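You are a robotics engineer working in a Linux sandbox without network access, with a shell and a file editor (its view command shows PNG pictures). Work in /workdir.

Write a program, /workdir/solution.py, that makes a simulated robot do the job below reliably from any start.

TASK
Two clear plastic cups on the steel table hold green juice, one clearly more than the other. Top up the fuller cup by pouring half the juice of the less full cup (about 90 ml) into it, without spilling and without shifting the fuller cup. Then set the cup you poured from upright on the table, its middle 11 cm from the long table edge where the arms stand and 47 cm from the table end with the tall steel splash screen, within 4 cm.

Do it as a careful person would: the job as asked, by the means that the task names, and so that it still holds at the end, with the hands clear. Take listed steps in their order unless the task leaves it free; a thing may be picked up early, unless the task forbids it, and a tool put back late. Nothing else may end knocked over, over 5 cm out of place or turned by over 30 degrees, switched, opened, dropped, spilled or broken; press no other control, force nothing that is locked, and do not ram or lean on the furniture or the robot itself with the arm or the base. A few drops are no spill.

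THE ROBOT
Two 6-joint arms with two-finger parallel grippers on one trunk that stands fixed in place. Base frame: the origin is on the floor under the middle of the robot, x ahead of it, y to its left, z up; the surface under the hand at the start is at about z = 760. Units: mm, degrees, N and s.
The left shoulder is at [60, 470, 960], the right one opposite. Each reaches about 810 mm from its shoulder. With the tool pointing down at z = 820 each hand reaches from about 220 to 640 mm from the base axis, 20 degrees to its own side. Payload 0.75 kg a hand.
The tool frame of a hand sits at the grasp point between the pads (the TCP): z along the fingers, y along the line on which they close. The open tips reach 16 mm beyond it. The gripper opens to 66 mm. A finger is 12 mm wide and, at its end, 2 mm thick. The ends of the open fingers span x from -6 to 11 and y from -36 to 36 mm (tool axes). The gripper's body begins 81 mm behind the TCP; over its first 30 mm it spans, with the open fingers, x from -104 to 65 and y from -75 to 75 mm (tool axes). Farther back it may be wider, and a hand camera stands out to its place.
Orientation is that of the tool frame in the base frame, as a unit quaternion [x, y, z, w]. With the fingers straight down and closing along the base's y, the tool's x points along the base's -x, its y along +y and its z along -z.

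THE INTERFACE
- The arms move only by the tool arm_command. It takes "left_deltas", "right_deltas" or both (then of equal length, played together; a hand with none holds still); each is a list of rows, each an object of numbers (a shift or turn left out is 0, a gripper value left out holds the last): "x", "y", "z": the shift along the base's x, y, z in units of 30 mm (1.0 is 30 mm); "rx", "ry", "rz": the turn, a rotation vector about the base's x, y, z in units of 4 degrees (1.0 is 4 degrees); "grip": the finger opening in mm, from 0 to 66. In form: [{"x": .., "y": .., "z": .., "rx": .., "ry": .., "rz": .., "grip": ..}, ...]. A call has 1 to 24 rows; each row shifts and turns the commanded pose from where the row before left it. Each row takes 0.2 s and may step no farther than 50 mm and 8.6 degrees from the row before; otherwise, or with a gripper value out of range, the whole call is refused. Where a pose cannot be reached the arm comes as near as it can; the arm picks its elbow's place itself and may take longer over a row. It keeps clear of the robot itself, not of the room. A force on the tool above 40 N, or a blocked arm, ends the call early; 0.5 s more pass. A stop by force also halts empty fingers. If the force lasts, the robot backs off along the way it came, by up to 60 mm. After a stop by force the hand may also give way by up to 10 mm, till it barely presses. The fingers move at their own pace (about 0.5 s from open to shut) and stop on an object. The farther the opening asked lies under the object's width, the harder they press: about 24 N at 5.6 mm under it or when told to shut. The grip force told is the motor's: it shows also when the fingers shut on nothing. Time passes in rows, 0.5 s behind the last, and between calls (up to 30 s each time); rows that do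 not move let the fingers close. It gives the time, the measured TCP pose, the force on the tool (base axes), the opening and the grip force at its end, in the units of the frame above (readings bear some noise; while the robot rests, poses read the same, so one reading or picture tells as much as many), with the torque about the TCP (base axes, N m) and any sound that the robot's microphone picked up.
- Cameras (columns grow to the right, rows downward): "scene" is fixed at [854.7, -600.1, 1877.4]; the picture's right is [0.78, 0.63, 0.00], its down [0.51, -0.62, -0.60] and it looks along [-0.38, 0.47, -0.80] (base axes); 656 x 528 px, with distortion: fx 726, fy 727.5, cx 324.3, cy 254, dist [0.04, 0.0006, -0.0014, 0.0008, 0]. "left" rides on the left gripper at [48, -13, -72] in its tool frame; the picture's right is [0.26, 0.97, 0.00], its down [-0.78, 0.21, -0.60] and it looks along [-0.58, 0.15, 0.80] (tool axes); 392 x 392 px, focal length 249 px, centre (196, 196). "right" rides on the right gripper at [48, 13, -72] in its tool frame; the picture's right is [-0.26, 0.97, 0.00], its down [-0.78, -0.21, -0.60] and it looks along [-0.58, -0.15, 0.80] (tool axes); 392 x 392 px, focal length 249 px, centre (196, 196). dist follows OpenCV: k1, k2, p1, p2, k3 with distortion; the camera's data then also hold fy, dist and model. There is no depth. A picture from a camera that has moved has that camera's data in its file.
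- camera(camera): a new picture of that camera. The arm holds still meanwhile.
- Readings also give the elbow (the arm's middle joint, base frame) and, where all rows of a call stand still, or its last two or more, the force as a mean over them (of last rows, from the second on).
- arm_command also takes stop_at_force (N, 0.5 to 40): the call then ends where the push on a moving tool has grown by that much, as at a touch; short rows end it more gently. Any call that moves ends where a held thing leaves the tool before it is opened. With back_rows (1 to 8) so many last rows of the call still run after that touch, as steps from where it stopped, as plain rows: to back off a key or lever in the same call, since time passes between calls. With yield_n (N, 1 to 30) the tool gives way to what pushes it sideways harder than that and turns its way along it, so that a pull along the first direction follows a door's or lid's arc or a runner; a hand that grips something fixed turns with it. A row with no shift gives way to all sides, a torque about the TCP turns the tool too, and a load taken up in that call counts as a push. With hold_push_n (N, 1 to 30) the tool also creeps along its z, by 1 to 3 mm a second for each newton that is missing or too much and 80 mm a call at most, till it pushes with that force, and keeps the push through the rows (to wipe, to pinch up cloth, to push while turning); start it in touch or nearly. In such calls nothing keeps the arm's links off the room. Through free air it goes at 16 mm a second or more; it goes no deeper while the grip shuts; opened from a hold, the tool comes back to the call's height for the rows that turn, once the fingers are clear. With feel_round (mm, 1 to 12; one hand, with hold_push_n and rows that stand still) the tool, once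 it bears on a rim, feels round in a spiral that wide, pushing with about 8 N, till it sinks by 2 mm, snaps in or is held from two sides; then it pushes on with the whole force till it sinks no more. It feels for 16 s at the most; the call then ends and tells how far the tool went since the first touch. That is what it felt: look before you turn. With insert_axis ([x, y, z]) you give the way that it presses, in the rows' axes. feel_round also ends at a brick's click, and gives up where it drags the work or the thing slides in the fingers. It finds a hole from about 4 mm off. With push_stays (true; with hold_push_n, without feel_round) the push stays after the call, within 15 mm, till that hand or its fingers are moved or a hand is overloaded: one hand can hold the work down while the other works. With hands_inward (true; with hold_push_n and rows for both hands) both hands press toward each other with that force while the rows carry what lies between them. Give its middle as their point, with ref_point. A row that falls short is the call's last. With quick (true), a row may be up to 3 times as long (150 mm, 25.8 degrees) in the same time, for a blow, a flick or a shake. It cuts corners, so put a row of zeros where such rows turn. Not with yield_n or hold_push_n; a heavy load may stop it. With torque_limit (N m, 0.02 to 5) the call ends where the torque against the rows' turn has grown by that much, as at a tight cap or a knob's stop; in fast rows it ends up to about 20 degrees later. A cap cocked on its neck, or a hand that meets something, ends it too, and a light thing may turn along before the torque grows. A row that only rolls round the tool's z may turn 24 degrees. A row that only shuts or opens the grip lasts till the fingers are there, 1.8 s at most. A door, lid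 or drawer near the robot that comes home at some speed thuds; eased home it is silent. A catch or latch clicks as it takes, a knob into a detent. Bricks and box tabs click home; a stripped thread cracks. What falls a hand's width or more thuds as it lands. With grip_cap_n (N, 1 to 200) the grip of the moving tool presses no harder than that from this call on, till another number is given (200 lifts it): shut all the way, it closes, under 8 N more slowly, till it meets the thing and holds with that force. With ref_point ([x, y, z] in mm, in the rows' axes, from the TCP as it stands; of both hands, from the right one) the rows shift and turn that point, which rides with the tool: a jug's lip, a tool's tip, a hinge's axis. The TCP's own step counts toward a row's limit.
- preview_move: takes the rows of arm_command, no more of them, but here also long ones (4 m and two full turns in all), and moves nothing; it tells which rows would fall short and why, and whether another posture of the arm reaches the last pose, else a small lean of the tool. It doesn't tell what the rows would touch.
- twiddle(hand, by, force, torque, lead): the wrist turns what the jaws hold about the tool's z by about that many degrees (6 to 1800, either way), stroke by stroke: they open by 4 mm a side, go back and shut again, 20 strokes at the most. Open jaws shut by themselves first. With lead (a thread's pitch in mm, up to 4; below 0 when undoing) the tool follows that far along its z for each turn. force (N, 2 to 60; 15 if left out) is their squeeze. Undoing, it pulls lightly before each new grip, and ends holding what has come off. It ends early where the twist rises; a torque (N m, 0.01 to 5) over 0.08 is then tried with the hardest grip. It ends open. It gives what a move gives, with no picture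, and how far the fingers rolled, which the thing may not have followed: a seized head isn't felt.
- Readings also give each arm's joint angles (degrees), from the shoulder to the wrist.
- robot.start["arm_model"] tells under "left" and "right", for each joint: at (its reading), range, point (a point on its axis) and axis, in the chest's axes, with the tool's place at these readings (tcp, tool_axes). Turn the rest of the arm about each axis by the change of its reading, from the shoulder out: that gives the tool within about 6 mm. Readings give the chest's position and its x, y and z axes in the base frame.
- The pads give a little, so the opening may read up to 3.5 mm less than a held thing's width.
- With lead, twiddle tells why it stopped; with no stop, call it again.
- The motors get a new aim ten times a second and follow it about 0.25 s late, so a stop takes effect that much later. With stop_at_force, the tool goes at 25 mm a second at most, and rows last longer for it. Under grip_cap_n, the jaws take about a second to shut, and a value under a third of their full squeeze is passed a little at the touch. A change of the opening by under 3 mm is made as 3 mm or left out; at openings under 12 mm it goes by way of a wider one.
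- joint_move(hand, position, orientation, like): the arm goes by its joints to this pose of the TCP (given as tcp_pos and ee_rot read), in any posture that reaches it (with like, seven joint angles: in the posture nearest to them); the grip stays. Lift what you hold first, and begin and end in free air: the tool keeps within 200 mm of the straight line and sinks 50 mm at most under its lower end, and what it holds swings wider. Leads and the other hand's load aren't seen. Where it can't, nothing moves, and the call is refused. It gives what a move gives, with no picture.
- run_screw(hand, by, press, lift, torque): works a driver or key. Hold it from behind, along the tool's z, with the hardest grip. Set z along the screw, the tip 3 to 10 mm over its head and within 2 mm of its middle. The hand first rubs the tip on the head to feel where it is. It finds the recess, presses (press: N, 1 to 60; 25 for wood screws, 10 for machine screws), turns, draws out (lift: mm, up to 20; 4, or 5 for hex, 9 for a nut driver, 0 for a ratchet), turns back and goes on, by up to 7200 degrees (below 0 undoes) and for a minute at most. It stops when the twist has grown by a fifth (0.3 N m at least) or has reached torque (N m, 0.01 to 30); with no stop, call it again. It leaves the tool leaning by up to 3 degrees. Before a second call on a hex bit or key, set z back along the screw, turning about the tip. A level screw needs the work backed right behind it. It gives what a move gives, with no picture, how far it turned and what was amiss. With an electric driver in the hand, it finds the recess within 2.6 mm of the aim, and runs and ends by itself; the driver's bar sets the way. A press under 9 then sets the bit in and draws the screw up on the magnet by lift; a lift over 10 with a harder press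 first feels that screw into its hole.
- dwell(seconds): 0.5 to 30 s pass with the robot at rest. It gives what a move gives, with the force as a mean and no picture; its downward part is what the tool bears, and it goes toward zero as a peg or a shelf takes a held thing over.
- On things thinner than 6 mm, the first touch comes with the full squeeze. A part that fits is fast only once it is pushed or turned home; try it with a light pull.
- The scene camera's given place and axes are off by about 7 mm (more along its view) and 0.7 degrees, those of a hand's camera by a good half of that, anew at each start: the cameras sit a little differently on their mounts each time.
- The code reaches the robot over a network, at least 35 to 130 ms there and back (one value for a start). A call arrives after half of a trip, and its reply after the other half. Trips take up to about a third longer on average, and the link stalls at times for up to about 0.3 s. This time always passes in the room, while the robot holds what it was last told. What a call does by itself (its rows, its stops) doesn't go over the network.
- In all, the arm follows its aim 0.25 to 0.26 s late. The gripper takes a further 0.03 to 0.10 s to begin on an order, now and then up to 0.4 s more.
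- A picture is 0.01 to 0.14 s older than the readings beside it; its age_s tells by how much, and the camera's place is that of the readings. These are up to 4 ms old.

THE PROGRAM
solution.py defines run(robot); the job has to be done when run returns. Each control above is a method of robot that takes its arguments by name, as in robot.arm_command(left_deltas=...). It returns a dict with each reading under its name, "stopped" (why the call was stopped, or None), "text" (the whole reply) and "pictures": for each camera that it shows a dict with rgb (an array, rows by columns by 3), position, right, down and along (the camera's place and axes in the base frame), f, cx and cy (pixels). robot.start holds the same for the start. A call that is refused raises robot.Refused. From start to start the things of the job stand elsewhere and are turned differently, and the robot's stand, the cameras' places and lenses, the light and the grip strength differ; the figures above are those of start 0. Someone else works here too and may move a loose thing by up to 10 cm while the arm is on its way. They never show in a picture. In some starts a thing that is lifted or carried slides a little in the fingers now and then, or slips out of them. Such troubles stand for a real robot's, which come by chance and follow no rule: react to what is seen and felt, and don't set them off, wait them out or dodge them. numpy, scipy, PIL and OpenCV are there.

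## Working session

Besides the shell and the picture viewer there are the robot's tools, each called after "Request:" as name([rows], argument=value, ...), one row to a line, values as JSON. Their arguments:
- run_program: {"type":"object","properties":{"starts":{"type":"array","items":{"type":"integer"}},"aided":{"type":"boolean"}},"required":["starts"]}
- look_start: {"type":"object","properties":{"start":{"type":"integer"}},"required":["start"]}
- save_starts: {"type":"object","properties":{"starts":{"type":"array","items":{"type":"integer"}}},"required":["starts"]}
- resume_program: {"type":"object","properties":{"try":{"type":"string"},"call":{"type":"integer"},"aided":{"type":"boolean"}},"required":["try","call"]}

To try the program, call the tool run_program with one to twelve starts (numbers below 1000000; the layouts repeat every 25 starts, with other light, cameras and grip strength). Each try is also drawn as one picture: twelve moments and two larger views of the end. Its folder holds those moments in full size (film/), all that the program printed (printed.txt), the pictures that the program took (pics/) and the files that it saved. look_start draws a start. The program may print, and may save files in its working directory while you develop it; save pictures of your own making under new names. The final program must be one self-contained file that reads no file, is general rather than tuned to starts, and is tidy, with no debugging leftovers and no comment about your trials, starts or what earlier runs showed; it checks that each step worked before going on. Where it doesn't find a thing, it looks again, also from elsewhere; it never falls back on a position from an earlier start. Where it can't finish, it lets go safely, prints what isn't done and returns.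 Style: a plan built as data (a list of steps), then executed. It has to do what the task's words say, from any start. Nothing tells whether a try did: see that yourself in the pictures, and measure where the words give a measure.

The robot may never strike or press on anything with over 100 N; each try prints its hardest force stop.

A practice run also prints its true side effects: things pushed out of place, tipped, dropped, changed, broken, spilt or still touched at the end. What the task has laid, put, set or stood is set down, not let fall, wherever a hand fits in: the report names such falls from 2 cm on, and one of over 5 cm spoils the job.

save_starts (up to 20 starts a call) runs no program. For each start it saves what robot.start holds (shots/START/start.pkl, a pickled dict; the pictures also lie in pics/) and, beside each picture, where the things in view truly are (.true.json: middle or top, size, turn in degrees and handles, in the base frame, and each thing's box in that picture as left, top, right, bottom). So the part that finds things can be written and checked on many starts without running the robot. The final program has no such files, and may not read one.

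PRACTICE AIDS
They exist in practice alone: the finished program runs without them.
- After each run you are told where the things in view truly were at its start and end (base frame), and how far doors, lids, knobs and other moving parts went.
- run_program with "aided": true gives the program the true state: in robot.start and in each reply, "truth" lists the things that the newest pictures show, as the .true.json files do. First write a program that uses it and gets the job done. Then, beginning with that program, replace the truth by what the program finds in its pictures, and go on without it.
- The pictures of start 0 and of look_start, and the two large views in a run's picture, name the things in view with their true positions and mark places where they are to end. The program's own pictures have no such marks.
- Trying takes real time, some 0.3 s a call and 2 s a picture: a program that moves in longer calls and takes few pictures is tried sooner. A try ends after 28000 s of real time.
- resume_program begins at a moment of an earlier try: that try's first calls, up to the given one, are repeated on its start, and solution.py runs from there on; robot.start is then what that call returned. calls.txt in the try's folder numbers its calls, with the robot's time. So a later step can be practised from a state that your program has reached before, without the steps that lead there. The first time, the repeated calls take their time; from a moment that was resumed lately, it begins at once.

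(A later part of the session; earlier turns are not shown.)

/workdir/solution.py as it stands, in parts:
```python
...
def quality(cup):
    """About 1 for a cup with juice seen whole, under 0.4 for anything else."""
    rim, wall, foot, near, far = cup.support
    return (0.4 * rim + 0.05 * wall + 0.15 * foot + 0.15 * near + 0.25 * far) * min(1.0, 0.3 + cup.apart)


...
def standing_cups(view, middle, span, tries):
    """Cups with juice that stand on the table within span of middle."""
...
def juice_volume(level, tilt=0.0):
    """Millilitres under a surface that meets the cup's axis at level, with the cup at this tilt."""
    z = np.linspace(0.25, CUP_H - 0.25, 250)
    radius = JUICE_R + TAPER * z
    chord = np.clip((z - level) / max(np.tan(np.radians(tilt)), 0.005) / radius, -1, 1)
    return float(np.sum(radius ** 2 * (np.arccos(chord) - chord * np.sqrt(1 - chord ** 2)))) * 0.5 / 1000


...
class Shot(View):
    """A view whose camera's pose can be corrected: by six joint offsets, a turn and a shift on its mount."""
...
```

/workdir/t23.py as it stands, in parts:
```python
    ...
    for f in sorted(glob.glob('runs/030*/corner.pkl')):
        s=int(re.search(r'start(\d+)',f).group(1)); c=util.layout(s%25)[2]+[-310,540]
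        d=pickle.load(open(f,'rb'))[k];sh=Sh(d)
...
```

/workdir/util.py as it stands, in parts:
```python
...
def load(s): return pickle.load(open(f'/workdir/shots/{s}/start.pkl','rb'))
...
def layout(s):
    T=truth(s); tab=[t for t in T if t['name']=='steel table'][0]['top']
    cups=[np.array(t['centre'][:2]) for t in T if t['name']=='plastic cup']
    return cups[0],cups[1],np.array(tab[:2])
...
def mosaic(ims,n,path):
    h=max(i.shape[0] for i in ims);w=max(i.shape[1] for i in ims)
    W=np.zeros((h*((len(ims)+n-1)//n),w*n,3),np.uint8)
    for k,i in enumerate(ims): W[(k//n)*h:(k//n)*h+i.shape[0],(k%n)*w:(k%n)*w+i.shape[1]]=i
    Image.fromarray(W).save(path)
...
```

Request:
run_program(starts=[1214,1217,1222,1209,1210,1218,1203,1205,1206,1212,1213,1215])

```text
start 1214: the program ran to its end; ended at 163 s after 83 calls; force stops 0; side effects: none; picture: runs/031_start1214/film.png
truly, at the start (base frame, mm): plastic cup middle [382.0, 136.0, 823.0], turned 129.0 degrees; plastic cup middle [448.0, -22.0, 823.0], turned 132.0 degrees; steel table top [610.0, 100.0, 760.0], turned -90.0 degrees; right juicer latch middle [539.0, 283.0, 890.0], turned to 0.0 degrees (shut 0.0, open 28.0); juicer lid middle [562.0, 367.0, 947.0], turned -90.0 degrees; pulp lump middle [458.0, 351.0, 795.0], turned 160.0 degrees; wiping cloth middle [432.0, -198.0, 777.0], its own corners [[451.0, -263.0, 761.0], [510.0, -190.0, 763.0], [424.0, -102.0, 761.0], [384.0, -220.0, 761.0]], 23% lying open; pulp box middle [456.0, 367.0, 805.0], turned -90.0 degrees; juicer strainer middle [590.0, 361.0, 889.0], turned -90.0 degrees; juicer middle [584.0, 367.0, 835.0], turned -90.0 degrees
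truly, at the end (base frame, mm): plastic cup middle [419.0, 168.0, 823.0], turned 130.0 degrees; plastic cup middle [448.0, -22.0, 823.0], turned 132.0 degrees; steel table top [610.0, 100.0, 760.0], turned -90.0 degrees; film roll middle [456.0, -512.0, 1152.0], turned to -0.0 degrees (shut 0.0, open 360.0); right juicer latch middle [539.0, 283.0, 890.0], turned to 0.0 degrees (shut 0.0, open 28.0); sealer plate middle [441.0, -512.0, 944.0], slid to -0.0 (shut 0.0, open 26.0); wiping cloth middle [432.0, -198.0, 777.0], its own corners [[451.0, -263.0, 761.0], [510.0, -190.0, 763.0], [424.0, -102.0, 761.0], [384.0, -220.0, 761.0]], 23% lying open; cup sealer middle [452.0, -507.0, 970.0], turned -90.0 degrees; juicer lid middle [562.0, 367.0, 947.0], turned -90.0 degrees; pulp lump middle [458.0, 351.0, 795.0], turned 160.0 degrees; pulp lump middle [455.0, 371.0, 792.0], turned 99.0 degrees; pulp box middle [456.0, 367.0, 805.0], turned -90.0 degrees; pulp lump middle [458.0, 379.0, 780.0], turned -89.0 degrees; sealer drawer middle [416.0, -512.0, 822.0], slid to 0.0 (shut 0.0, open 125.0); juicer strainer middle [590.0, 361.0, 889.0], turned -90.0 degrees
truly, parts that move: right juicer latch turns from 0 (shut) to 28 (open) degrees: 0 at the start, 0 to 0 on the way, 0 at the end; left juicer latch turns from 0 (shut) to 28 (open) degrees: 0 at the start, 0 to 0 on the way, 0 at the end; film roll turns from 0 (shut) to 360 (open) degrees: -0 at the start, -0 to -0 on the way, -0 at the end; sealer drawer slides from 0 (shut) to 125 (open) mm: 0 at the start, 0 to 0 on the way, 0 at the end; tool drawer slides from 0 (shut) to 340 (open) mm: 0 at the start, 0 to 0 on the way, 0 at the end; sealer plate slides from 0 (shut) to 26 (open) mm: -0 at the start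, -0 to -0 on the way, -0 at the end
poured 85 ml of 169 ml
the cup stands 2 mm from its place

start 1217: the program ran to its end; ended at 203 s after 87 calls; force stops 0; side effects: none; picture: runs/031_start1217/film.png
truly, at the start (base frame, mm): plastic cup middle [555.0, 205.0, 823.0], turned 178.0 degrees; plastic cup middle [439.0, -7.0, 823.0], turned -46.0 degrees; steel table top [610.0, 100.0, 760.0], turned -90.0 degrees; right juicer latch middle [539.0, 283.0, 890.0], turned to 0.0 degrees (shut 0.0, open 28.0); juicer lid middle [562.0, 367.0, 947.0], turned -90.0 degrees; wiping cloth middle [432.0, -198.0, 777.0], its own corners [[451.0, -263.0, 761.0], [510.0, -190.0, 763.0], [424.0, -102.0, 761.0], [384.0, -220.0, 761.0]], 23% lying open; pulp lump middle [458.0, 350.0, 795.0], turned 160.0 degrees; pulp box middle [457.0, 367.0, 805.0], turned -90.0 degrees; pulp lump middle [455.0, 371.0, 792.0], turned 99.0 degrees; juicer strainer middle [590.0, 361.0, 889.0], turned -90.0 degrees; left juicer latch middle [539.0, 451.0, 890.0], turned to 0.0 degrees (shut 0.0, open 28.0); juicer middle [584.0, 367.0, 835.0], turned -90.0 degrees
truly, at the end (base frame, mm): plastic cup middle [419.0, 160.0, 823.0], turned 104.0 degrees; plastic cup middle [439.0, -7.0, 823.0], turned -46.0 degrees; steel table top [610.0, 100.0, 760.0], turned -90.0 degrees; film roll middle [456.0, -512.0, 1152.0], turned to -0.0 degrees (shut 0.0, open 360.0); sealer plate middle [441.0, -512.0, 944.0], slid to -0.0 (shut 0.0, open 26.0); right juicer latch middle [539.0, 283.0, 890.0], turned to 0.0 degrees (shut 0.0, open 28.0); wiping cloth middle [432.0, -198.0, 777.0], its own corners [[451.0, -263.0, 761.0], [510.0, -190.0, 763.0], [424.0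, -102.0, 761.0], [384.0, -220.0, 761.0]], 23% lying open; cup sealer middle [452.0, -508.0, 970.0], turned -90.0 degrees; juicer lid middle [562.0, 367.0, 947.0], turned -90.0 degrees; sealer drawer middle [416.0, -512.0, 822.0], slid to 0.0 (shut 0.0, open 125.0); left juicer latch middle [539.0, 451.0, 890.0], turned to 0.0 degrees (shut 0.0, open 28.0); juicer strainer middle [590.0, 361.0, 889.0], turned -90.0 degrees
truly, parts that move: right juicer latch turns from 0 (shut) to 28 (open) degrees: 0 at the start, 0 to 0 on the way, 0 at the end; left juicer latch turns from 0 (shut) to 28 (open) degrees: 0 at the start, 0 to 0 on the way, 0 at the end; juicer speed dial turns from 0 (shut) to 90 (open) degrees: 0 at the start, 0 to 0 on the way, 0 at the end; film roll turns from 0 (shut) to 360 (open) degrees: -0 at the start, -0 to -0 on the way, -0 at the end; tool drawer slides from 0 (shut) to 340 (open) mm: 0 at the start, 0 to 0 on the way, 0 at the end; sealer drawer slides from 0 (shut) to 125 (open) mm: 0 at the start, 0 to 0 on the way, 0 at the end; sealer plate slides from 0 (shut) to 26 (open) mm: -0 at the start, -0 to -0 on the way, -0 at the end
poured 88 ml of 169 ml
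the cup stands 7 mm from its place

start 1222: the program ran to its end; ended at 180 s after 93 calls; force stops 0; side effects: none; picture: runs/031_start1222/film.png
truly, at the start (base frame, mm): plastic cup middle [449.0, 79.0, 823.0], turned -9.0 degrees; plastic cup middle [465.0, -61.0, 823.0], turned -17.0 degrees; steel table top [560.0, 50.0, 760.0], turned -90.0 degrees; right juicer latch middle [489.0, 233.0, 890.0], turned to 0.0 degrees (shut 0.0, open 28.0); juicer lid middle [512.0, 317.0, 947.0], turned -90.0 degrees; pulp box middle [407.0, 317.0, 805.0], turned -90.0 degrees; wiping cloth middle [382.0, -248.0, 777.0], its own corners [[401.0, -313.0, 761.0], [460.0, -240.0, 763.0], [374.0, -152.0, 761.0], [334.0, -270.0, 761.0]], 23% lying open; juicer strainer middle [540.0, 311.0, 889.0], turned -90.0 degrees; left juicer latch middle [489.0, 401.0, 890.0], turned to 0.0 degrees (shut 0.0, open 28.0); juicer middle [534.0, 317.0, 835.0], turned -90.0 degrees
truly, at the end (base frame, mm): plastic cup middle [362.0, 126.0, 823.0], turned 19.0 degrees; plastic cup middle [465.0, -61.0, 823.0], turned -17.0 degrees; steel table top [560.0, 50.0, 760.0], turned -90.0 degrees; juicer lid middle [512.0, 317.0, 947.0], turned -90.0 degrees; right juicer latch middle [489.0, 233.0, 890.0], turned to 0.0 degrees (shut 0.0, open 28.0); wiping cloth middle [382.0, -248.0, 777.0], its own corners [[401.0, -313.0, 761.0], [460.0, -240.0, 763.0], [374.0, -152.0, 761.0], [334.0, -270.0, 761.0]], 23% lying open; pulp lump middle [408.0, 300.0, 795.0], turned 160.0 degrees; pulp lump middle [405.0, 321.0, 792.0], turned 99.0 degrees; pulp box middle [407.0, 317.0, 805.0], turned -90.0 degrees; pulp lump middle [409.0, 300.0, 779.0], turned -39.0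 degrees; left juicer latch middle [489.0, 401.0, 890.0], turned to 0.0 degrees (shut 0.0, open 28.0); pulp lump middle [408.0, 329.0, 780.0], turned -89.0 degrees; film roll middle [406.0, -562.0, 1152.0], turned to -0.0 degrees (shut 0.0, open 360.0); pulp lump middle [437.0, 329.0, 797.0], turned -149.0 degrees; pulp lump middle [438.0, 299.0, 789.0], turned -108.0 degrees; juicer strainer middle [540.0, 311.0, 889.0], turned -90.0 degrees
truly, parts that move: right juicer latch turns from 0 (shut) to 28 (open) degrees: 0 at the start, 0 to 0 on the way, 0 at the end; left juicer latch turns from 0 (shut) to 28 (open) degrees: 0 at the start, 0 to 0 on the way, 0 at the end; juicer speed dial turns from 0 (shut) to 90 (open) degrees: 0 at the start, 0 to 0 on the way, 0 at the end; film roll turns from 0 (shut) to 360 (open) degrees: -0 at the start, -0 to -0 on the way, -0 at the end
poured 85 ml of 171 ml
the cup stands 2 mm from its place

start 1209: the program ran to its end; ended at 169 s after 84 calls; force stops 0; side effects: none; picture: runs/031_start1209/film.png
truly, at the start (base frame, mm): plastic cup middle [328.0, 99.0, 823.0], turned -1.0 degrees; plastic cup middle [404.0, -51.0, 823.0], turned -178.0 degrees; steel table top [560.0, 50.0, 760.0], turned -90.0 degrees; right juicer latch middle [489.0, 233.0, 890.0], turned to 0.0 degrees (shut 0.0, open 28.0); juicer lid middle [512.0, 317.0, 947.0], turned -90.0 degrees; wiping cloth middle [382.0, -248.0, 777.0], its own corners [[401.0, -313.0, 761.0], [460.0, -240.0, 763.0], [374.0, -152.0, 761.0], [334.0, -270.0, 761.0]], 23% lying open; pulp box middle [406.0, 317.0, 805.0], turned -90.0 degrees; juicer strainer middle [540.0, 311.0, 889.0], turned -90.0 degrees; left juicer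 latch middle [489.0, 401.0, 890.0], turned to 0.0 degrees (shut 0.0, open 28.0); juicer middle [534.0, 317.0, 835.0], turned -90.0 degrees; measuring jug middle [585.0, -313.0, 875.0], turned 69.0 degrees; plastic cup middle [685.0, -36.0, 914.0], turned 75.0 degrees
truly, at the end (base frame, mm): plastic cup middle [363.0, 128.0, 823.0], turned 47.0 degrees; plastic cup middle [404.0, -51.0, 823.0], turned -178.0 degrees; steel table top [560.0, 50.0, 760.0], turned -90.0 degrees; juicer lid middle [512.0, 317.0, 947.0], turned -90.0 degrees; right juicer latch middle [489.0, 233.0, 890.0], turned to 0.0 degrees (shut 0.0, open 28.0); pulp lump middle [408.0, 301.0, 795.0], turned 160.0 degrees; wiping cloth middle [382.0, -248.0, 777.0], its own corners [[401.0, -313.0, 761.0], [460.0, -240.0, 763.0], [374.0, -152.0, 761.0], [334.0, -270.0, 761.0]], 23% lying open; pulp lump middle [405.0, 321.0, 792.0], turned 99.0 degrees; pulp box middle [406.0, 317.0, 805.0], turned -90.0 degrees; pulp lump middle [409.0, 300.0, 779.0], turned -39.0 degrees; left juicer latch middle [489.0, 401.0, 890.0], turned to 0.0 degrees (shut 0.0, open 28.0); film roll middle [406.0, -562.0, 1152.0], turned to -0.0 degrees (shut 0.0, open 360.0); pulp lump middle [408.0, 329.0, 780.0], turned -89.0 degrees; pulp lump middle [437.0, 329.0, 797.0], turned -149.0 degrees; pulp lump middle [438.0, 299.0, 789.0], turned -108.0 degrees; juicer strainer middle [540.0, 311.0, 889.0], turned -90.0 degrees
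truly, parts that move: right juicer latch turns from 0 (shut) to 28 (open) degrees: 0 at the start, 0 to 0 on the way, 0 at the end; left juicer latch turns from 0 (shut) to 28 (open) degrees: 0 at the start, 0 to 0 on the way, 0 at the end; juicer speed dial turns from 0 (shut) to 90 (open) degrees: 0 at the start, 0 to 0 on the way, 0 at the end; film roll turns from 0 (shut) to 360 (open) degrees: -0 at the start, -0 to -0 on the way, -0 at the end; tool drawer slides from 0 (shut) to 340 (open) mm: 0 at the start, 0 to 0 on the way, 0 at the end
poured 87 ml of 171 ml
the cup stands 2 mm from its place

start 1210: the program ran to its end; ended at 245 s after 128 calls; force stops 0; side effects: none; picture: runs/031_start1210/film.png
truly, at the start (base frame, mm): plastic cup middle [408.0, 51.0, 823.0], turned -139.0 degrees; plastic cup middle [477.0, -117.0, 823.0], turned -107.0 degrees; steel table top [560.0, 0.0, 760.0], turned -90.0 degrees; right juicer latch middle [489.0, 183.0, 890.0], turned to 0.0 degrees (shut 0.0, open 28.0); juicer lid middle [512.0, 267.0, 947.0], turned -90.0 degrees; pulp lump middle [408.0, 250.0, 795.0], turned 160.0 degrees; pulp box middle [407.0, 267.0, 805.0], turned -90.0 degrees; pulp lump middle [405.0, 271.0, 792.0], turned 99.0 degrees; juicer strainer middle [540.0, 261.0, 889.0], turned -90.0 degrees; wiping cloth middle [382.0, -298.0, 777.0], its own corners [[401.0, -363.0, 761.0], [460.0, -290.0, 763.0], [374.0, -202.0, 761.0], [334.0, -320.0, 761.0]], 23% lying open; juicer middle [534.0, 267.0, 835.0], turned -90.0 degrees; plastic cup middle [685.0, -86.0, 914.0], turned 75.0 degrees
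truly, at the end (base frame, mm): plastic cup middle [363.0, 65.0, 823.0], turned -100.0 degrees; plastic cup middle [477.0, -117.0, 823.0], turned -107.0 degrees; steel table top [560.0, 0.0, 760.0], turned -90.0 degrees; juicer lid middle [512.0, 267.0, 947.0], turned -90.0 degrees; right juicer latch middle [489.0, 183.0, 890.0], turned to 0.0 degrees (shut 0.0, open 28.0); pulp lump middle [408.0, 250.0, 795.0], turned 160.0 degrees; pulp lump middle [405.0, 271.0, 792.0], turned 99.0 degrees; pulp box middle [407.0, 267.0, 805.0], turned -90.0 degrees; wiping cloth middle [382.0, -298.0, 777.0], its own corners [[401.0, -363.0, 761.0], [460.0, -290.0, 763.0], [374.0, -202.0, 761.0], [334.0, -320.0, 761.0]], 23% lying open; pulp lump middle [409.0, 250.0, 779.0], turned -39.0 degrees; pulp lump middle [408.0, 279.0, 780.0], turned -89.0 degrees; pulp lump middle [437.0, 279.0, 797.0], turned -149.0 degrees; pulp lump middle [438.0, 249.0, 789.0], turned -108.0 degrees; pulp lump middle [437.0, 282.0, 782.0], turned 10.0 degrees; juicer middle [534.0, 267.0, 835.0], turned -90.0 degrees; film roll middle [406.0, -612.0, 1152.0], turned to -0.0 degrees (shut 0.0, open 360.0)
truly, parts that move: right juicer latch turns from 0 (shut) to 28 (open) degrees: 0 at the start, 0 to 0 on the way, 0 at the end; left juicer latch turns from 0 (shut) to 28 (open) degrees: 0 at the start, 0 to 0 on the way, 0 at the end; film roll turns from 0 (shut) to 360 (open) degrees: -0 at the start, -0 to -0 on the way, -0 at the end; sealer drawer slides from 0 (shut) to 125 (open) mm: 0 at the start, 0 to 0 on the way, 0 at the end; tool drawer slides from 0 (shut) to 340 (open) mm: 0 at the start, 0 to 0 on the way, 0 at the end
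carry: the fuller cup is not seen where it was
pour: the cup had slid toward the fingertips
poured 85 ml of 169 ml
the cup stands 2 mm from its place

start 1218: the program ran to its end; ended at 224 s after 117 calls; force stops 0; side effects: none; picture: runs/031_start1218/film.png
truly, at the start (base frame, mm): plastic cup middle [353.0, 48.0, 823.0], turned 113.0 degrees; plastic cup middle [493.0, -133.0, 823.0], turned 68.0 degrees; steel table top [560.0, 0.0, 760.0], turned -90.0 degrees; right juicer latch middle [489.0, 183.0, 890.0], turned to 0.0 degrees (shut 0.0, open 28.0); juicer lid middle [512.0, 267.0, 947.0], turned -90.0 degrees; pulp box middle [406.0, 267.0, 805.0], turned -90.0 degrees; juicer strainer middle [540.0, 261.0, 889.0], turned -90.0 degrees; wiping cloth middle [382.0, -298.0, 777.0], its own corners [[401.0, -363.0, 761.0], [460.0, -290.0, 763.0], [374.0, -202.0, 761.0], [334.0, -320.0, 761.0]], 23% lying open; left juicer latch middle [489.0, 351.0, 890.0], turned to 0.0 degrees (shut 0.0, open 28.0); juicer middle [534.0, 267.0, 835.0], turned -90.0 degrees
truly, at the end (base frame, mm): plastic cup middle [359.0, 76.0, 823.0], turned 178.0 degrees; plastic cup middle [493.0, -133.0, 823.0], turned 68.0 degrees; steel table top [560.0, 0.0, 760.0], turned -90.0 degrees; juicer lid middle [512.0, 267.0, 947.0], turned -90.0 degrees; right juicer latch middle [489.0, 183.0, 890.0], turned to 0.0 degrees (shut 0.0, open 28.0); pulp lump middle [408.0, 251.0, 795.0], turned 160.0 degrees; left juicer latch middle [489.0, 351.0, 890.0], turned to 0.0 degrees (shut 0.0, open 28.0); pulp lump middle [405.0, 271.0, 792.0], turned 99.0 degrees; pulp box middle [406.0, 267.0, 805.0], turned -90.0 degrees; wiping cloth middle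 [382.0, -298.0, 777.0], its own corners [[401.0, -363.0, 761.0], [460.0, -290.0, 763.0], [374.0, -202.0, 761.0], [334.0, -320.0, 761.0]], 23% lying open; pulp lump middle [409.0, 250.0, 779.0], turned -39.0 degrees; pulp lump middle [408.0, 279.0, 780.0], turned -89.0 degrees; pulp lump middle [437.0, 279.0, 797.0], turned -149.0 degrees; pulp lump middle [438.0, 249.0, 789.0], turned -108.0 degrees; yellow power lead middle [445.0, 530.0, 1003.0]; juicer strainer middle [540.0, 261.0, 889.0], turned -90.0 degrees
truly, parts that move: right juicer latch turns from 0 (shut) to 28 (open) degrees: 0 at the start, 0 to 0 on the way, 0 at the end; left juicer latch turns from 0 (shut) to 28 (open) degrees: 0 at the start, 0 to 0 on the way, 0 at the end; juicer speed dial turns from 0 (shut) to 90 (open) degrees: 0 at the start, 0 to 0 on the way, 0 at the end; film roll turns from 0 (shut) to 360 (open) degrees: -0 at the start, -0 to -0 on the way, -0 at the end
check the pour: only 64 ml have gone over
poured 87 ml of 172 ml
the cup stands 2 mm from its place

start 1203: the program ran to its end; ended at 165 s after 87 calls; force stops 0; side effects: none; picture: runs/031_start1203/film.png
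truly, at the start (base frame, mm): plastic cup middle [405.0, -38.0, 823.0], turned 54.0 degrees; plastic cup middle [503.0, -187.0, 823.0], turned -6.0 degrees; steel table top [610.0, -50.0, 760.0], turned -90.0 degrees; right juicer latch middle [539.0, 133.0, 890.0], turned to 0.0 degrees (shut 0.0, open 28.0); wiping cloth middle [432.0, -348.0, 777.0], its own corners [[451.0, -413.0, 761.0], [510.0, -340.0, 763.0], [424.0, -252.0, 761.0], [384.0, -370.0, 761.0]], 23% lying open; juicer lid middle [562.0, 217.0, 947.0], turned -90.0 degrees; pulp lump middle [458.0, 201.0, 795.0], turned 160.0 degrees; pulp lump middle [455.0, 221.0, 792.0], turned 99.0 degrees; pulp box middle [456.0, 217.0, 805.0], turned -90.0 degrees; pulp lump middle [459.0, 200.0, 779.0], turned -39.0 degrees; juicer strainer middle [590.0, 211.0, 889.0], turned -90.0 degrees; measuring jug middle [635.0, -413.0, 875.0], turned 69.0 degrees; left juicer latch middle [539.0, 301.0, 890.0], turned to 0.0 degrees (shut 0.0, open 28.0); juicer middle [584.0, 217.0, 835.0], turned -90.0 degrees; plastic cup middle [735.0, -136.0, 914.0], turned 75.0 degrees; film roll middle [456.0, -662.0, 1152.0], turned to -0.0 degrees (shut 0.0, open 360.0)
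truly, at the end (base frame, mm): plastic cup middle [412.0, 20.0, 823.0], turned 108.0 degrees; plastic cup middle [503.0, -187.0, 823.0], turned -6.0 degrees; steel table top [610.0, -50.0, 760.0], turned -90.0 degrees; juicer lid middle [562.0, 217.0, 947.0], turned -90.0 degrees; yellow power lead middle [495.0, 480.0, 1003.0]; pulp lump middle [455.0, 221.0, 792.0], turned 99.0 degrees; left juicer latch middle [539.0, 301.0, 890.0], turned to 0.0 degrees (shut 0.0, open 28.0); pulp lump middle [458.0, 201.0, 795.0], turned 160.0 degrees; pulp box middle [456.0, 217.0, 805.0], turned -90.0 degrees; pulp lump middle [458.0, 229.0, 780.0], turned -89.0 degrees; right juicer latch middle [539.0, 133.0, 890.0], turned to 0.0 degrees (shut 0.0, open 28.0); pulp lump middle [459.0, 200.0, 779.0], turned -39.0 degrees; wiping cloth middle [432.0, -348.0, 777.0], its own corners [[451.0, -413.0, 761.0], [510.0, -340.0, 763.0], [424.0, -252.0, 761.0], [384.0, -370.0, 761.0]], 23% lying open; pulp lump middle [487.0, 229.0, 797.0], turned -149.0 degrees; pulp lump middle [488.0, 199.0, 789.0], turned -108.0 degrees; pulp lump middle [487.0, 233.0, 782.0], turned 10.0 degrees
truly, parts that move: right juicer latch turns from 0 (shut) to 28 (open) degrees: 0 at the start, 0 to 0 on the way, 0 at the end; left juicer latch turns from 0 (shut) to 28 (open) degrees: 0 at the start, 0 to 0 on the way, 0 at the end; film roll turns from 0 (shut) to 360 (open) degrees: -0 at the start, -0 to -0 on the way, -0 at the end; juicer speed dial turns from 0 (shut) to 90 (open) degrees: 0 at the start, 0 to 0 on the way, 0 at the end
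poured 84 ml of 169 ml
the cup stands 2 mm from its place

start 1205: the program ran to its end; ended at 169 s after 79 calls; force stops 0; side effects: none; picture: runs/031_start1205/film.png
truly, at the start (base frame, mm): plastic cup middle [300.0, 32.0, 823.0], turned -154.0 degrees; plastic cup middle [416.0, -127.0, 823.0], turned 138.0 degrees; steel table top [560.0, 0.0, 760.0], turned -90.0 degrees; right juicer latch middle [489.0, 183.0, 890.0], turned to 0.0 degrees (shut 0.0, open 28.0); juicer lid middle [512.0, 267.0, 947.0], turned -90.0 degrees; pulp lump middle [408.0, 250.0, 795.0], turned 160.0 degrees; pulp box middle [407.0, 267.0, 805.0], turned -90.0 degrees; pulp lump middle [405.0, 271.0, 792.0], turned 99.0 degrees; juicer strainer middle [540.0, 261.0, 889.0], turned -90.0 degrees; juicer middle [534.0, 267.0, 835.0], turned -90.0 degrees; wiping cloth middle [382.0, -298.0, 777.0], its own corners [[401.0, -363.0, 761.0], [460.0, -290.0, 763.0], [374.0, -202.0, 761.0], [334.0, -320.0, 761.0]], 23% lying open
truly, at the end (base frame, mm): plastic cup middle [367.0, 78.0, 823.0], turned 156.0 degrees; plastic cup middle [416.0, -127.0, 823.0], turned 138.0 degrees; steel table top [560.0, 0.0, 760.0], turned -90.0 degrees; juicer lid middle [512.0, 267.0, 947.0], turned -90.0 degrees; right juicer latch middle [489.0, 183.0, 890.0], turned to 0.0 degrees (shut 0.0, open 28.0); pulp lump middle [408.0, 250.0, 795.0], turned 160.0 degrees; pulp lump middle [405.0, 271.0, 792.0], turned 99.0 degrees; pulp box middle [407.0, 267.0, 805.0], turned -90.0 degrees; wiping cloth middle [382.0, -298.0, 777.0], its own corners [[401.0, -363.0, 761.0], [460.0, -290.0, 763.0], [374.0, -202.0, 761.0], [334.0, -320.0, 761.0]], 23% lying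 open; pulp lump middle [409.0, 250.0, 779.0], turned -39.0 degrees; pulp lump middle [408.0, 279.0, 780.0], turned -89.0 degrees; pulp lump middle [437.0, 279.0, 797.0], turned -149.0 degrees; pulp lump middle [438.0, 249.0, 789.0], turned -108.0 degrees; juicer strainer middle [540.0, 261.0, 889.0], turned -90.0 degrees; pulp lump middle [437.0, 282.0, 782.0], turned 10.0 degrees; juicer middle [534.0, 267.0, 835.0], turned -90.0 degrees
truly, parts that move: right juicer latch turns from 0 (shut) to 28 (open) degrees: 0 at the start, 0 to 0 on the way, 0 at the end; left juicer latch turns from 0 (shut) to 28 (open) degrees: 0 at the start, 0 to 0 on the way, 0 at the end; film roll turns from 0 (shut) to 360 (open) degrees: -0 at the start, -0 to -0 on the way, -0 at the end; tool drawer slides from 0 (shut) to 340 (open) mm: 0 at the start, 0 to 0 on the way, 0 at the end
poured 85 ml of 169 ml
the cup stands 6 mm from its place

start 1206: the program ran to its end; ended at 170 s after 94 calls; force stops 0; side effects: none; picture: runs/031_start1206/film.png
truly, at the start (base frame, mm): plastic cup middle [391.0, 170.0, 823.0], turned 173.0 degrees; plastic cup middle [440.0, -40.0, 823.0], turned 122.0 degrees; steel table top [560.0, 50.0, 760.0], turned -90.0 degrees; right juicer latch middle [489.0, 233.0, 890.0], turned to 0.0 degrees (shut 0.0, open 28.0); juicer lid middle [512.0, 317.0, 947.0], turned -90.0 degrees; pulp lump middle [408.0, 301.0, 795.0], turned 160.0 degrees; juicer strainer middle [540.0, 311.0, 889.0], turned -90.0 degrees; pulp box middle [406.0, 317.0, 805.0], turned -90.0 degrees; pulp lump middle [405.0, 321.0, 792.0], turned 99.0 degrees; left juicer latch middle [489.0, 401.0, 890.0], turned to 0.0 degrees (shut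 0.0, open 28.0); juicer middle [534.0, 317.0, 835.0], turned -90.0 degrees; wiping cloth middle [382.0, -248.0, 777.0], its own corners [[401.0, -313.0, 761.0], [460.0, -240.0, 763.0], [374.0, -152.0, 761.0], [334.0, -270.0, 761.0]], 23% lying open; yellow power lead middle [445.0, 580.0, 1003.0]; plastic cup middle [685.0, -36.0, 914.0], turned 75.0 degrees; plastic cup middle [685.0, -36.0, 884.0], turned 75.0 degrees; plastic cup middle [541.0, 454.0, 823.0], turned 110.0 degrees
truly, at the end (base frame, mm): plastic cup middle [362.0, 111.0, 823.0], turned 174.0 degrees; plastic cup middle [440.0, -40.0, 823.0], turned 122.0 degrees; steel table top [560.0, 50.0, 760.0], turned -90.0 degrees; juicer lid middle [512.0, 317.0, 947.0], turned -90.0 degrees; right juicer latch middle [489.0, 233.0, 890.0], turned to 0.0 degrees (shut 0.0, open 28.0); wiping cloth middle [382.0, -248.0, 777.0], its own corners [[401.0, -313.0, 761.0], [460.0, -240.0, 763.0], [374.0, -152.0, 761.0], [334.0, -270.0, 761.0]], 23% lying open; left juicer latch middle [489.0, 401.0, 890.0], turned to 0.0 degrees (shut 0.0, open 28.0); film roll middle [406.0, -562.0, 1152.0], turned to -0.0 degrees (shut 0.0, open 360.0); juicer strainer middle [540.0, 311.0, 889.0], turned -90.0 degrees; cup sealer middle [402.0, -557.0, 970.0], turned -90.0 degrees; juicer middle [534.0, 317.0, 835.0], turned -90.0 degrees; yellow power lead middle [445.0, 580.0, 1003.0]; measuring jug middle [585.0, -313.0, 875.0], turned 69.0 degrees; sealer drawer middle [366.0, -562.0, 822.0], slid to 0.0 (shut 0.0, open 125.0)
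truly, parts that move: right juicer latch turns from 0 (shut) to 28 (open) degrees: 0 at the start, 0 to 0 on the way, 0 at the end; left juicer latch turns from 0 (shut) to 28 (open) degrees: 0 at the start, 0 to 0 on the way, 0 at the end; juicer speed dial turns from 0 (shut) to 90 (open) degrees: 0 at the start, 0 to 0 on the way, 0 at the end; film roll turns from 0 (shut) to 360 (open) degrees: -0 at the start, -0 to -0 on the way, -0 at the end; sealer drawer slides from 0 (shut) to 125 (open) mm: 0 at the start, 0 to 0 on the way, 0 at the end
poured 87 ml of 173 ml
the cup stands 3 mm from its place

start 1212: the program ran to its end; ended at 180 s after 86 calls; force stops 0; side effects: none; picture: runs/031_start1212/film.png
truly, at the start (base frame, mm): plastic cup middle [310.0, 79.0, 823.0], turned 55.0 degrees; plastic cup middle [467.0, -124.0, 823.0], turned -168.0 degrees; steel table top [560.0, 0.0, 760.0], turned -90.0 degrees; juicer lid middle [512.0, 267.0, 947.0], turned -90.0 degrees; right juicer latch middle [489.0, 183.0, 890.0], turned to 0.0 degrees (shut 0.0, open 28.0); juicer strainer middle [540.0, 261.0, 889.0], turned -90.0 degrees; left juicer latch middle [489.0, 351.0, 890.0], turned to 0.0 degrees (shut 0.0, open 28.0); pulp box middle [406.0, 267.0, 805.0], turned -90.0 degrees; juicer middle [534.0, 267.0, 835.0], turned -90.0 degrees; yellow power lead middle [445.0, 530.0, 1003.0]; wiping cloth middle [382.0, -298.0, 777.0], its own corners [[401.0, -363.0, 761.0], [460.0, -290.0, 763.0], [374.0, -202.0, 761.0], [334.0, -320.0, 761.0]], 23% lying open; plastic cup middle [541.0, 404.0, 823.0], turned 110.0 degrees; juicer speed dial middle [633.0, 323.0, 830.0], turned to 0.0 degrees (shut 0.0, open 90.0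); plastic cup middle [685.0, -86.0, 914.0], turned 75.0 degrees
truly, at the end (base frame, mm): plastic cup middle [361.0, 73.0, 823.0], turned 100.0 degrees; plastic cup middle [467.0, -124.0, 823.0], turned -169.0 degrees; steel table top [560.0, 0.0, 760.0], turned -90.0 degrees; juicer lid middle [512.0, 267.0, 947.0], turned -90.0 degrees; right juicer latch middle [489.0, 183.0, 890.0], turned to 0.0 degrees (shut 0.0, open 28.0); pulp lump middle [408.0, 251.0, 795.0], turned 160.0 degrees; pulp lump middle [405.0, 271.0, 792.0], turned 99.0 degrees; left juicer latch middle [489.0, 351.0, 890.0], turned to 0.0 degrees (shut 0.0, open 28.0); pulp box middle [406.0, 267.0, 805.0], turned -90.0 degrees; wiping cloth middle [382.0, -298.0, 777.0], its own corners [[401.0, -363.0, 761.0], [460.0, -290.0, 763.0], [374.0, -202.0, 761.0], [334.0, -320.0, 761.0]], 23% lying open; pulp lump middle [409.0, 250.0, 779.0], turned -39.0 degrees; pulp lump middle [408.0, 279.0, 780.0], turned -89.0 degrees; pulp lump middle [437.0, 279.0, 797.0], turned -149.0 degrees; pulp lump middle [438.0, 249.0, 789.0], turned -108.0 degrees; juicer strainer middle [540.0, 261.0, 889.0], turned -90.0 degrees; yellow power lead middle [445.0, 530.0, 1003.0]
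truly, parts that move: right juicer latch turns from 0 (shut) to 28 (open) degrees: 0 at the start, 0 to 0 on the way, 0 at the end; left juicer latch turns from 0 (shut) to 28 (open) degrees: 0 at the start, 0 to 0 on the way, 0 at the end; juicer speed dial turns from 0 (shut) to 90 (open) degrees: 0 at the start, 0 to 0 on the way, 0 at the end; film roll turns from 0 (shut) to 360 (open) degrees: -0 at the start, -0 to -0 on the way, -0 at the end
poured 84 ml of 172 ml
the cup stands 4 mm from its place

start 1213: the program ran to its end; ended at 171 s after 78 calls; force stops 0; side effects: none; picture: runs/031_start1213/film.png
truly, at the start (base frame, mm): plastic cup middle [310.0, 74.0, 823.0], turned 10.0 degrees; plastic cup middle [393.0, -92.0, 823.0], turned 83.0 degrees; steel table top [560.0, 0.0, 760.0], turned -90.0 degrees; right juicer latch middle [489.0, 183.0, 890.0], turned to 0.0 degrees (shut 0.0, open 28.0); juicer lid middle [512.0, 267.0, 947.0], turned -90.0 degrees; pulp lump middle [408.0, 250.0, 795.0], turned 160.0 degrees; pulp box middle [407.0, 267.0, 805.0], turned -90.0 degrees; pulp lump middle [405.0, 271.0, 792.0], turned 99.0 degrees; juicer strainer middle [540.0, 261.0, 889.0], turned -90.0 degrees; wiping cloth middle [382.0, -298.0, 777.0], its own corners [[401.0, -363.0, 761.0], [460.0, -290.0, 763.0], [374.0, -202.0, 761.0], [334.0, -320.0, 761.0]], 23% lying open; left juicer latch middle [489.0, 351.0, 890.0], turned to 0.0 degrees (shut 0.0, open 28.0); juicer middle [534.0, 267.0, 835.0], turned -90.0 degrees
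truly, at the end (base frame, mm): plastic cup middle [360.0, 66.0, 823.0], turned 7.0 degrees; plastic cup middle [393.0, -92.0, 823.0], turned 83.0 degrees; steel table top [560.0, 0.0, 760.0], turned -90.0 degrees; juicer lid middle [512.0, 267.0, 947.0], turned -90.0 degrees; right juicer latch middle [489.0, 183.0, 890.0], turned to 0.0 degrees (shut 0.0, open 28.0); pulp lump middle [408.0, 250.0, 795.0], turned 160.0 degrees; pulp lump middle [405.0, 271.0, 792.0], turned 99.0 degrees; left juicer latch middle [489.0, 351.0, 890.0], turned to 0.0 degrees (shut 0.0, open 28.0); pulp box middle [407.0, 267.0, 805.0], turned -90.0 degrees; wiping cloth middle [382.0, -298.0, 777.0], its own corners [[401.0, -363.0, 761.0], [460.0, -290.0, 763.0], [374.0, -202.0, 761.0], [334.0, -320.0, 761.0]], 23% lying open; pulp lump middle [409.0, 250.0, 779.0], turned -39.0 degrees; pulp lump middle [408.0, 279.0, 780.0], turned -89.0 degrees; pulp lump middle [437.0, 279.0, 797.0], turned -149.0 degrees; pulp lump middle [438.0, 249.0, 789.0], turned -108.0 degrees; yellow power lead middle [445.0, 530.0, 1003.0]; juicer strainer middle [540.0, 261.0, 889.0], turned -90.0 degrees
truly, parts that move: right juicer latch turns from 0 (shut) to 28 (open) degrees: 0 at the start, 0 to 0 on the way, 0 at the end; left juicer latch turns from 0 (shut) to 28 (open) degrees: 0 at the start, 0 to 0 on the way, 0 at the end; juicer speed dial turns from 0 (shut) to 90 (open) degrees: 0 at the start, 0 to 0 on the way, 0 at the end; film roll turns from 0 (shut) to 360 (open) degrees: -0 at the start, -0 to -0 on the way, -0 at the end
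poured 84 ml of 173 ml
the cup stands 2 mm from its place

start 1215: the program ran to its end; ended at 177 s after 89 calls; force stops 0; side effects: none; picture: runs/031_start1215/film.png
truly, at the start (base frame, mm): plastic cup middle [407.0, 100.0, 823.0], turned -45.0 degrees; plastic cup middle [471.0, -108.0, 823.0], turned 162.0 degrees; steel table top [560.0, 0.0, 760.0], turned -90.0 degrees; right juicer latch middle [489.0, 183.0, 890.0], turned to 0.0 degrees (shut 0.0, open 28.0); juicer lid middle [512.0, 267.0, 947.0], turned -90.0 degrees; pulp lump middle [408.0, 250.0, 795.0], turned 160.0 degrees; pulp box middle [407.0, 267.0, 805.0], turned -90.0 degrees; pulp lump middle [405.0, 271.0, 792.0], turned 99.0 degrees; juicer strainer middle [540.0, 261.0, 889.0], turned -90.0 degrees; wiping cloth middle [382.0, -298.0, 777.0], its own corners [[401.0, -363.0, 761.0], [460.0, -290.0, 763.0], [374.0, -202.0, 761.0], [334.0, -320.0, 761.0]], 23% lying open; left juicer latch middle [489.0, 351.0, 890.0], turned to 0.0 degrees (shut 0.0, open 28.0); juicer middle [534.0, 267.0, 835.0], turned -90.0 degrees
truly, at the end (base frame, mm): plastic cup middle [365.0, 79.0, 823.0], turned -16.0 degrees; plastic cup middle [471.0, -108.0, 823.0], turned 162.0 degrees; steel table top [560.0, 0.0, 760.0], turned -90.0 degrees; juicer lid middle [512.0, 267.0, 947.0], turned -90.0 degrees; right juicer latch middle [489.0, 183.0, 890.0], turned to 0.0 degrees (shut 0.0, open 28.0); pulp lump middle [408.0, 250.0, 795.0], turned 160.0 degrees; pulp lump middle [405.0, 271.0, 792.0], turned 99.0 degrees; left juicer latch middle [489.0, 351.0, 890.0], turned to 0.0 degrees (shut 0.0, open 28.0); pulp box middle [407.0, 267.0, 805.0], turned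 -90.0 degrees; wiping cloth middle [382.0, -298.0, 777.0], its own corners [[401.0, -363.0, 761.0], [460.0, -290.0, 763.0], [374.0, -202.0, 761.0], [334.0, -320.0, 761.0]], 23% lying open; pulp lump middle [409.0, 250.0, 779.0], turned -39.0 degrees; pulp lump middle [408.0, 279.0, 780.0], turned -89.0 degrees; pulp lump middle [437.0, 279.0, 797.0], turned -149.0 degrees; pulp lump middle [438.0, 249.0, 789.0], turned -108.0 degrees; yellow power lead middle [445.0, 530.0, 1003.0]; juicer strainer middle [540.0, 261.0, 889.0], turned -90.0 degrees
truly, parts that move: right juicer latch turns from 0 (shut) to 28 (open) degrees: 0 at the start, 0 to 0 on the way, 0 at the end; left juicer latch turns from 0 (shut) to 28 (open) degrees: 0 at the start, 0 to 0 on the way, 0 at the end; juicer speed dial turns from 0 (shut) to 90 (open) degrees: 0 at the start, 0 to 0 on the way, 0 at the end; film roll turns from 0 (shut) to 360 (open) degrees: -0 at the start, -0 to -0 on the way, -0 at the end; tool drawer slides from 0 (shut) to 340 (open) mm: 0 at the start, 0 to 0 on the way, 0 at the end
poured 88 ml of 173 ml
the cup stands 4 mm from its place
```

```bash
cd /workdir; cat > t24.py <<'E'
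import glob,re,json,sys,numpy as np,util,cv2
from PIL import Image
from solution import *
ims=[]
for d in sorted(glob.glob(f'runs/{sys.argv[1]}_*')):
    s=int(re.search(r'start(\d+)',d).group(1)); src,rec,T=util.layout(s%25); goal=T+[-200,70]
    f=sorted(glob.glob(d+'/pics/*.png'))[-1]; p=json.load(open(f[:-4]+'.json')); p['rgb']=np.array(Image.open(f).convert('RGB'))
    cam=f[:-4].split('_')[-1]
    sh=Shot(cam,p,None,np.zeros(12)); out=[]
    for name,place in (('poured-from',goal),('fuller',rec)):
        cs=[c for c in standing_cups(sh,place,(45,45),6) if np.linalg.norm(c.foot[:2]-place)<70]
        c=max(cs,key=quality,default=None)
        out.append(name+(' not seen' if c is None else ' %.0f ml (q%.2f)'%(juice_volume(c.level),quality(c))))
    print(s,out)
    im=np.ascontiguousarray(p['rgb'][::-1,::-1]);cv2.putText(im,str(s),(5,20),0,.7,(255,0,0),2);ims.append(im)
util.mosaic(ims,4,'pics/end.png')
E
python3 t24.py 031
```

```text
1203 ['poured-from 83 ml (q0.98)', 'fuller 344 ml (q0.88)']
1205 ['poured-from 84 ml (q0.97)', 'fuller not seen']
1206 ['poured-from 79 ml (q0.83)', 'fuller 355 ml (q0.63)']
1209 ['poured-from 83 ml (q0.98)', 'fuller 338 ml (q0.53)']
1210 ['poured-from 86 ml (q0.99)', 'fuller 344 ml (q0.89)']
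1212 ['poured-from 85 ml (q0.98)', 'fuller 345 ml (q0.88)']
1213 ['poured-from 85 ml (q0.95)', 'fuller 346 ml (q0.56)']
1214 ['poured-from 85 ml (q0.91)', 'fuller not seen']
1215 ['poured-from 83 ml (q0.96)', 'fuller 347 ml (q0.75)']
1217 ['poured-from 82 ml (q0.82)', 'fuller 353 ml (q0.54)']
1218 ['poured-from 81 ml (q0.93)', 'fuller 347 ml (q0.88)']
1222 ['poured-from 86 ml (q0.98)', 'fuller 324 ml (q0.43)']
```

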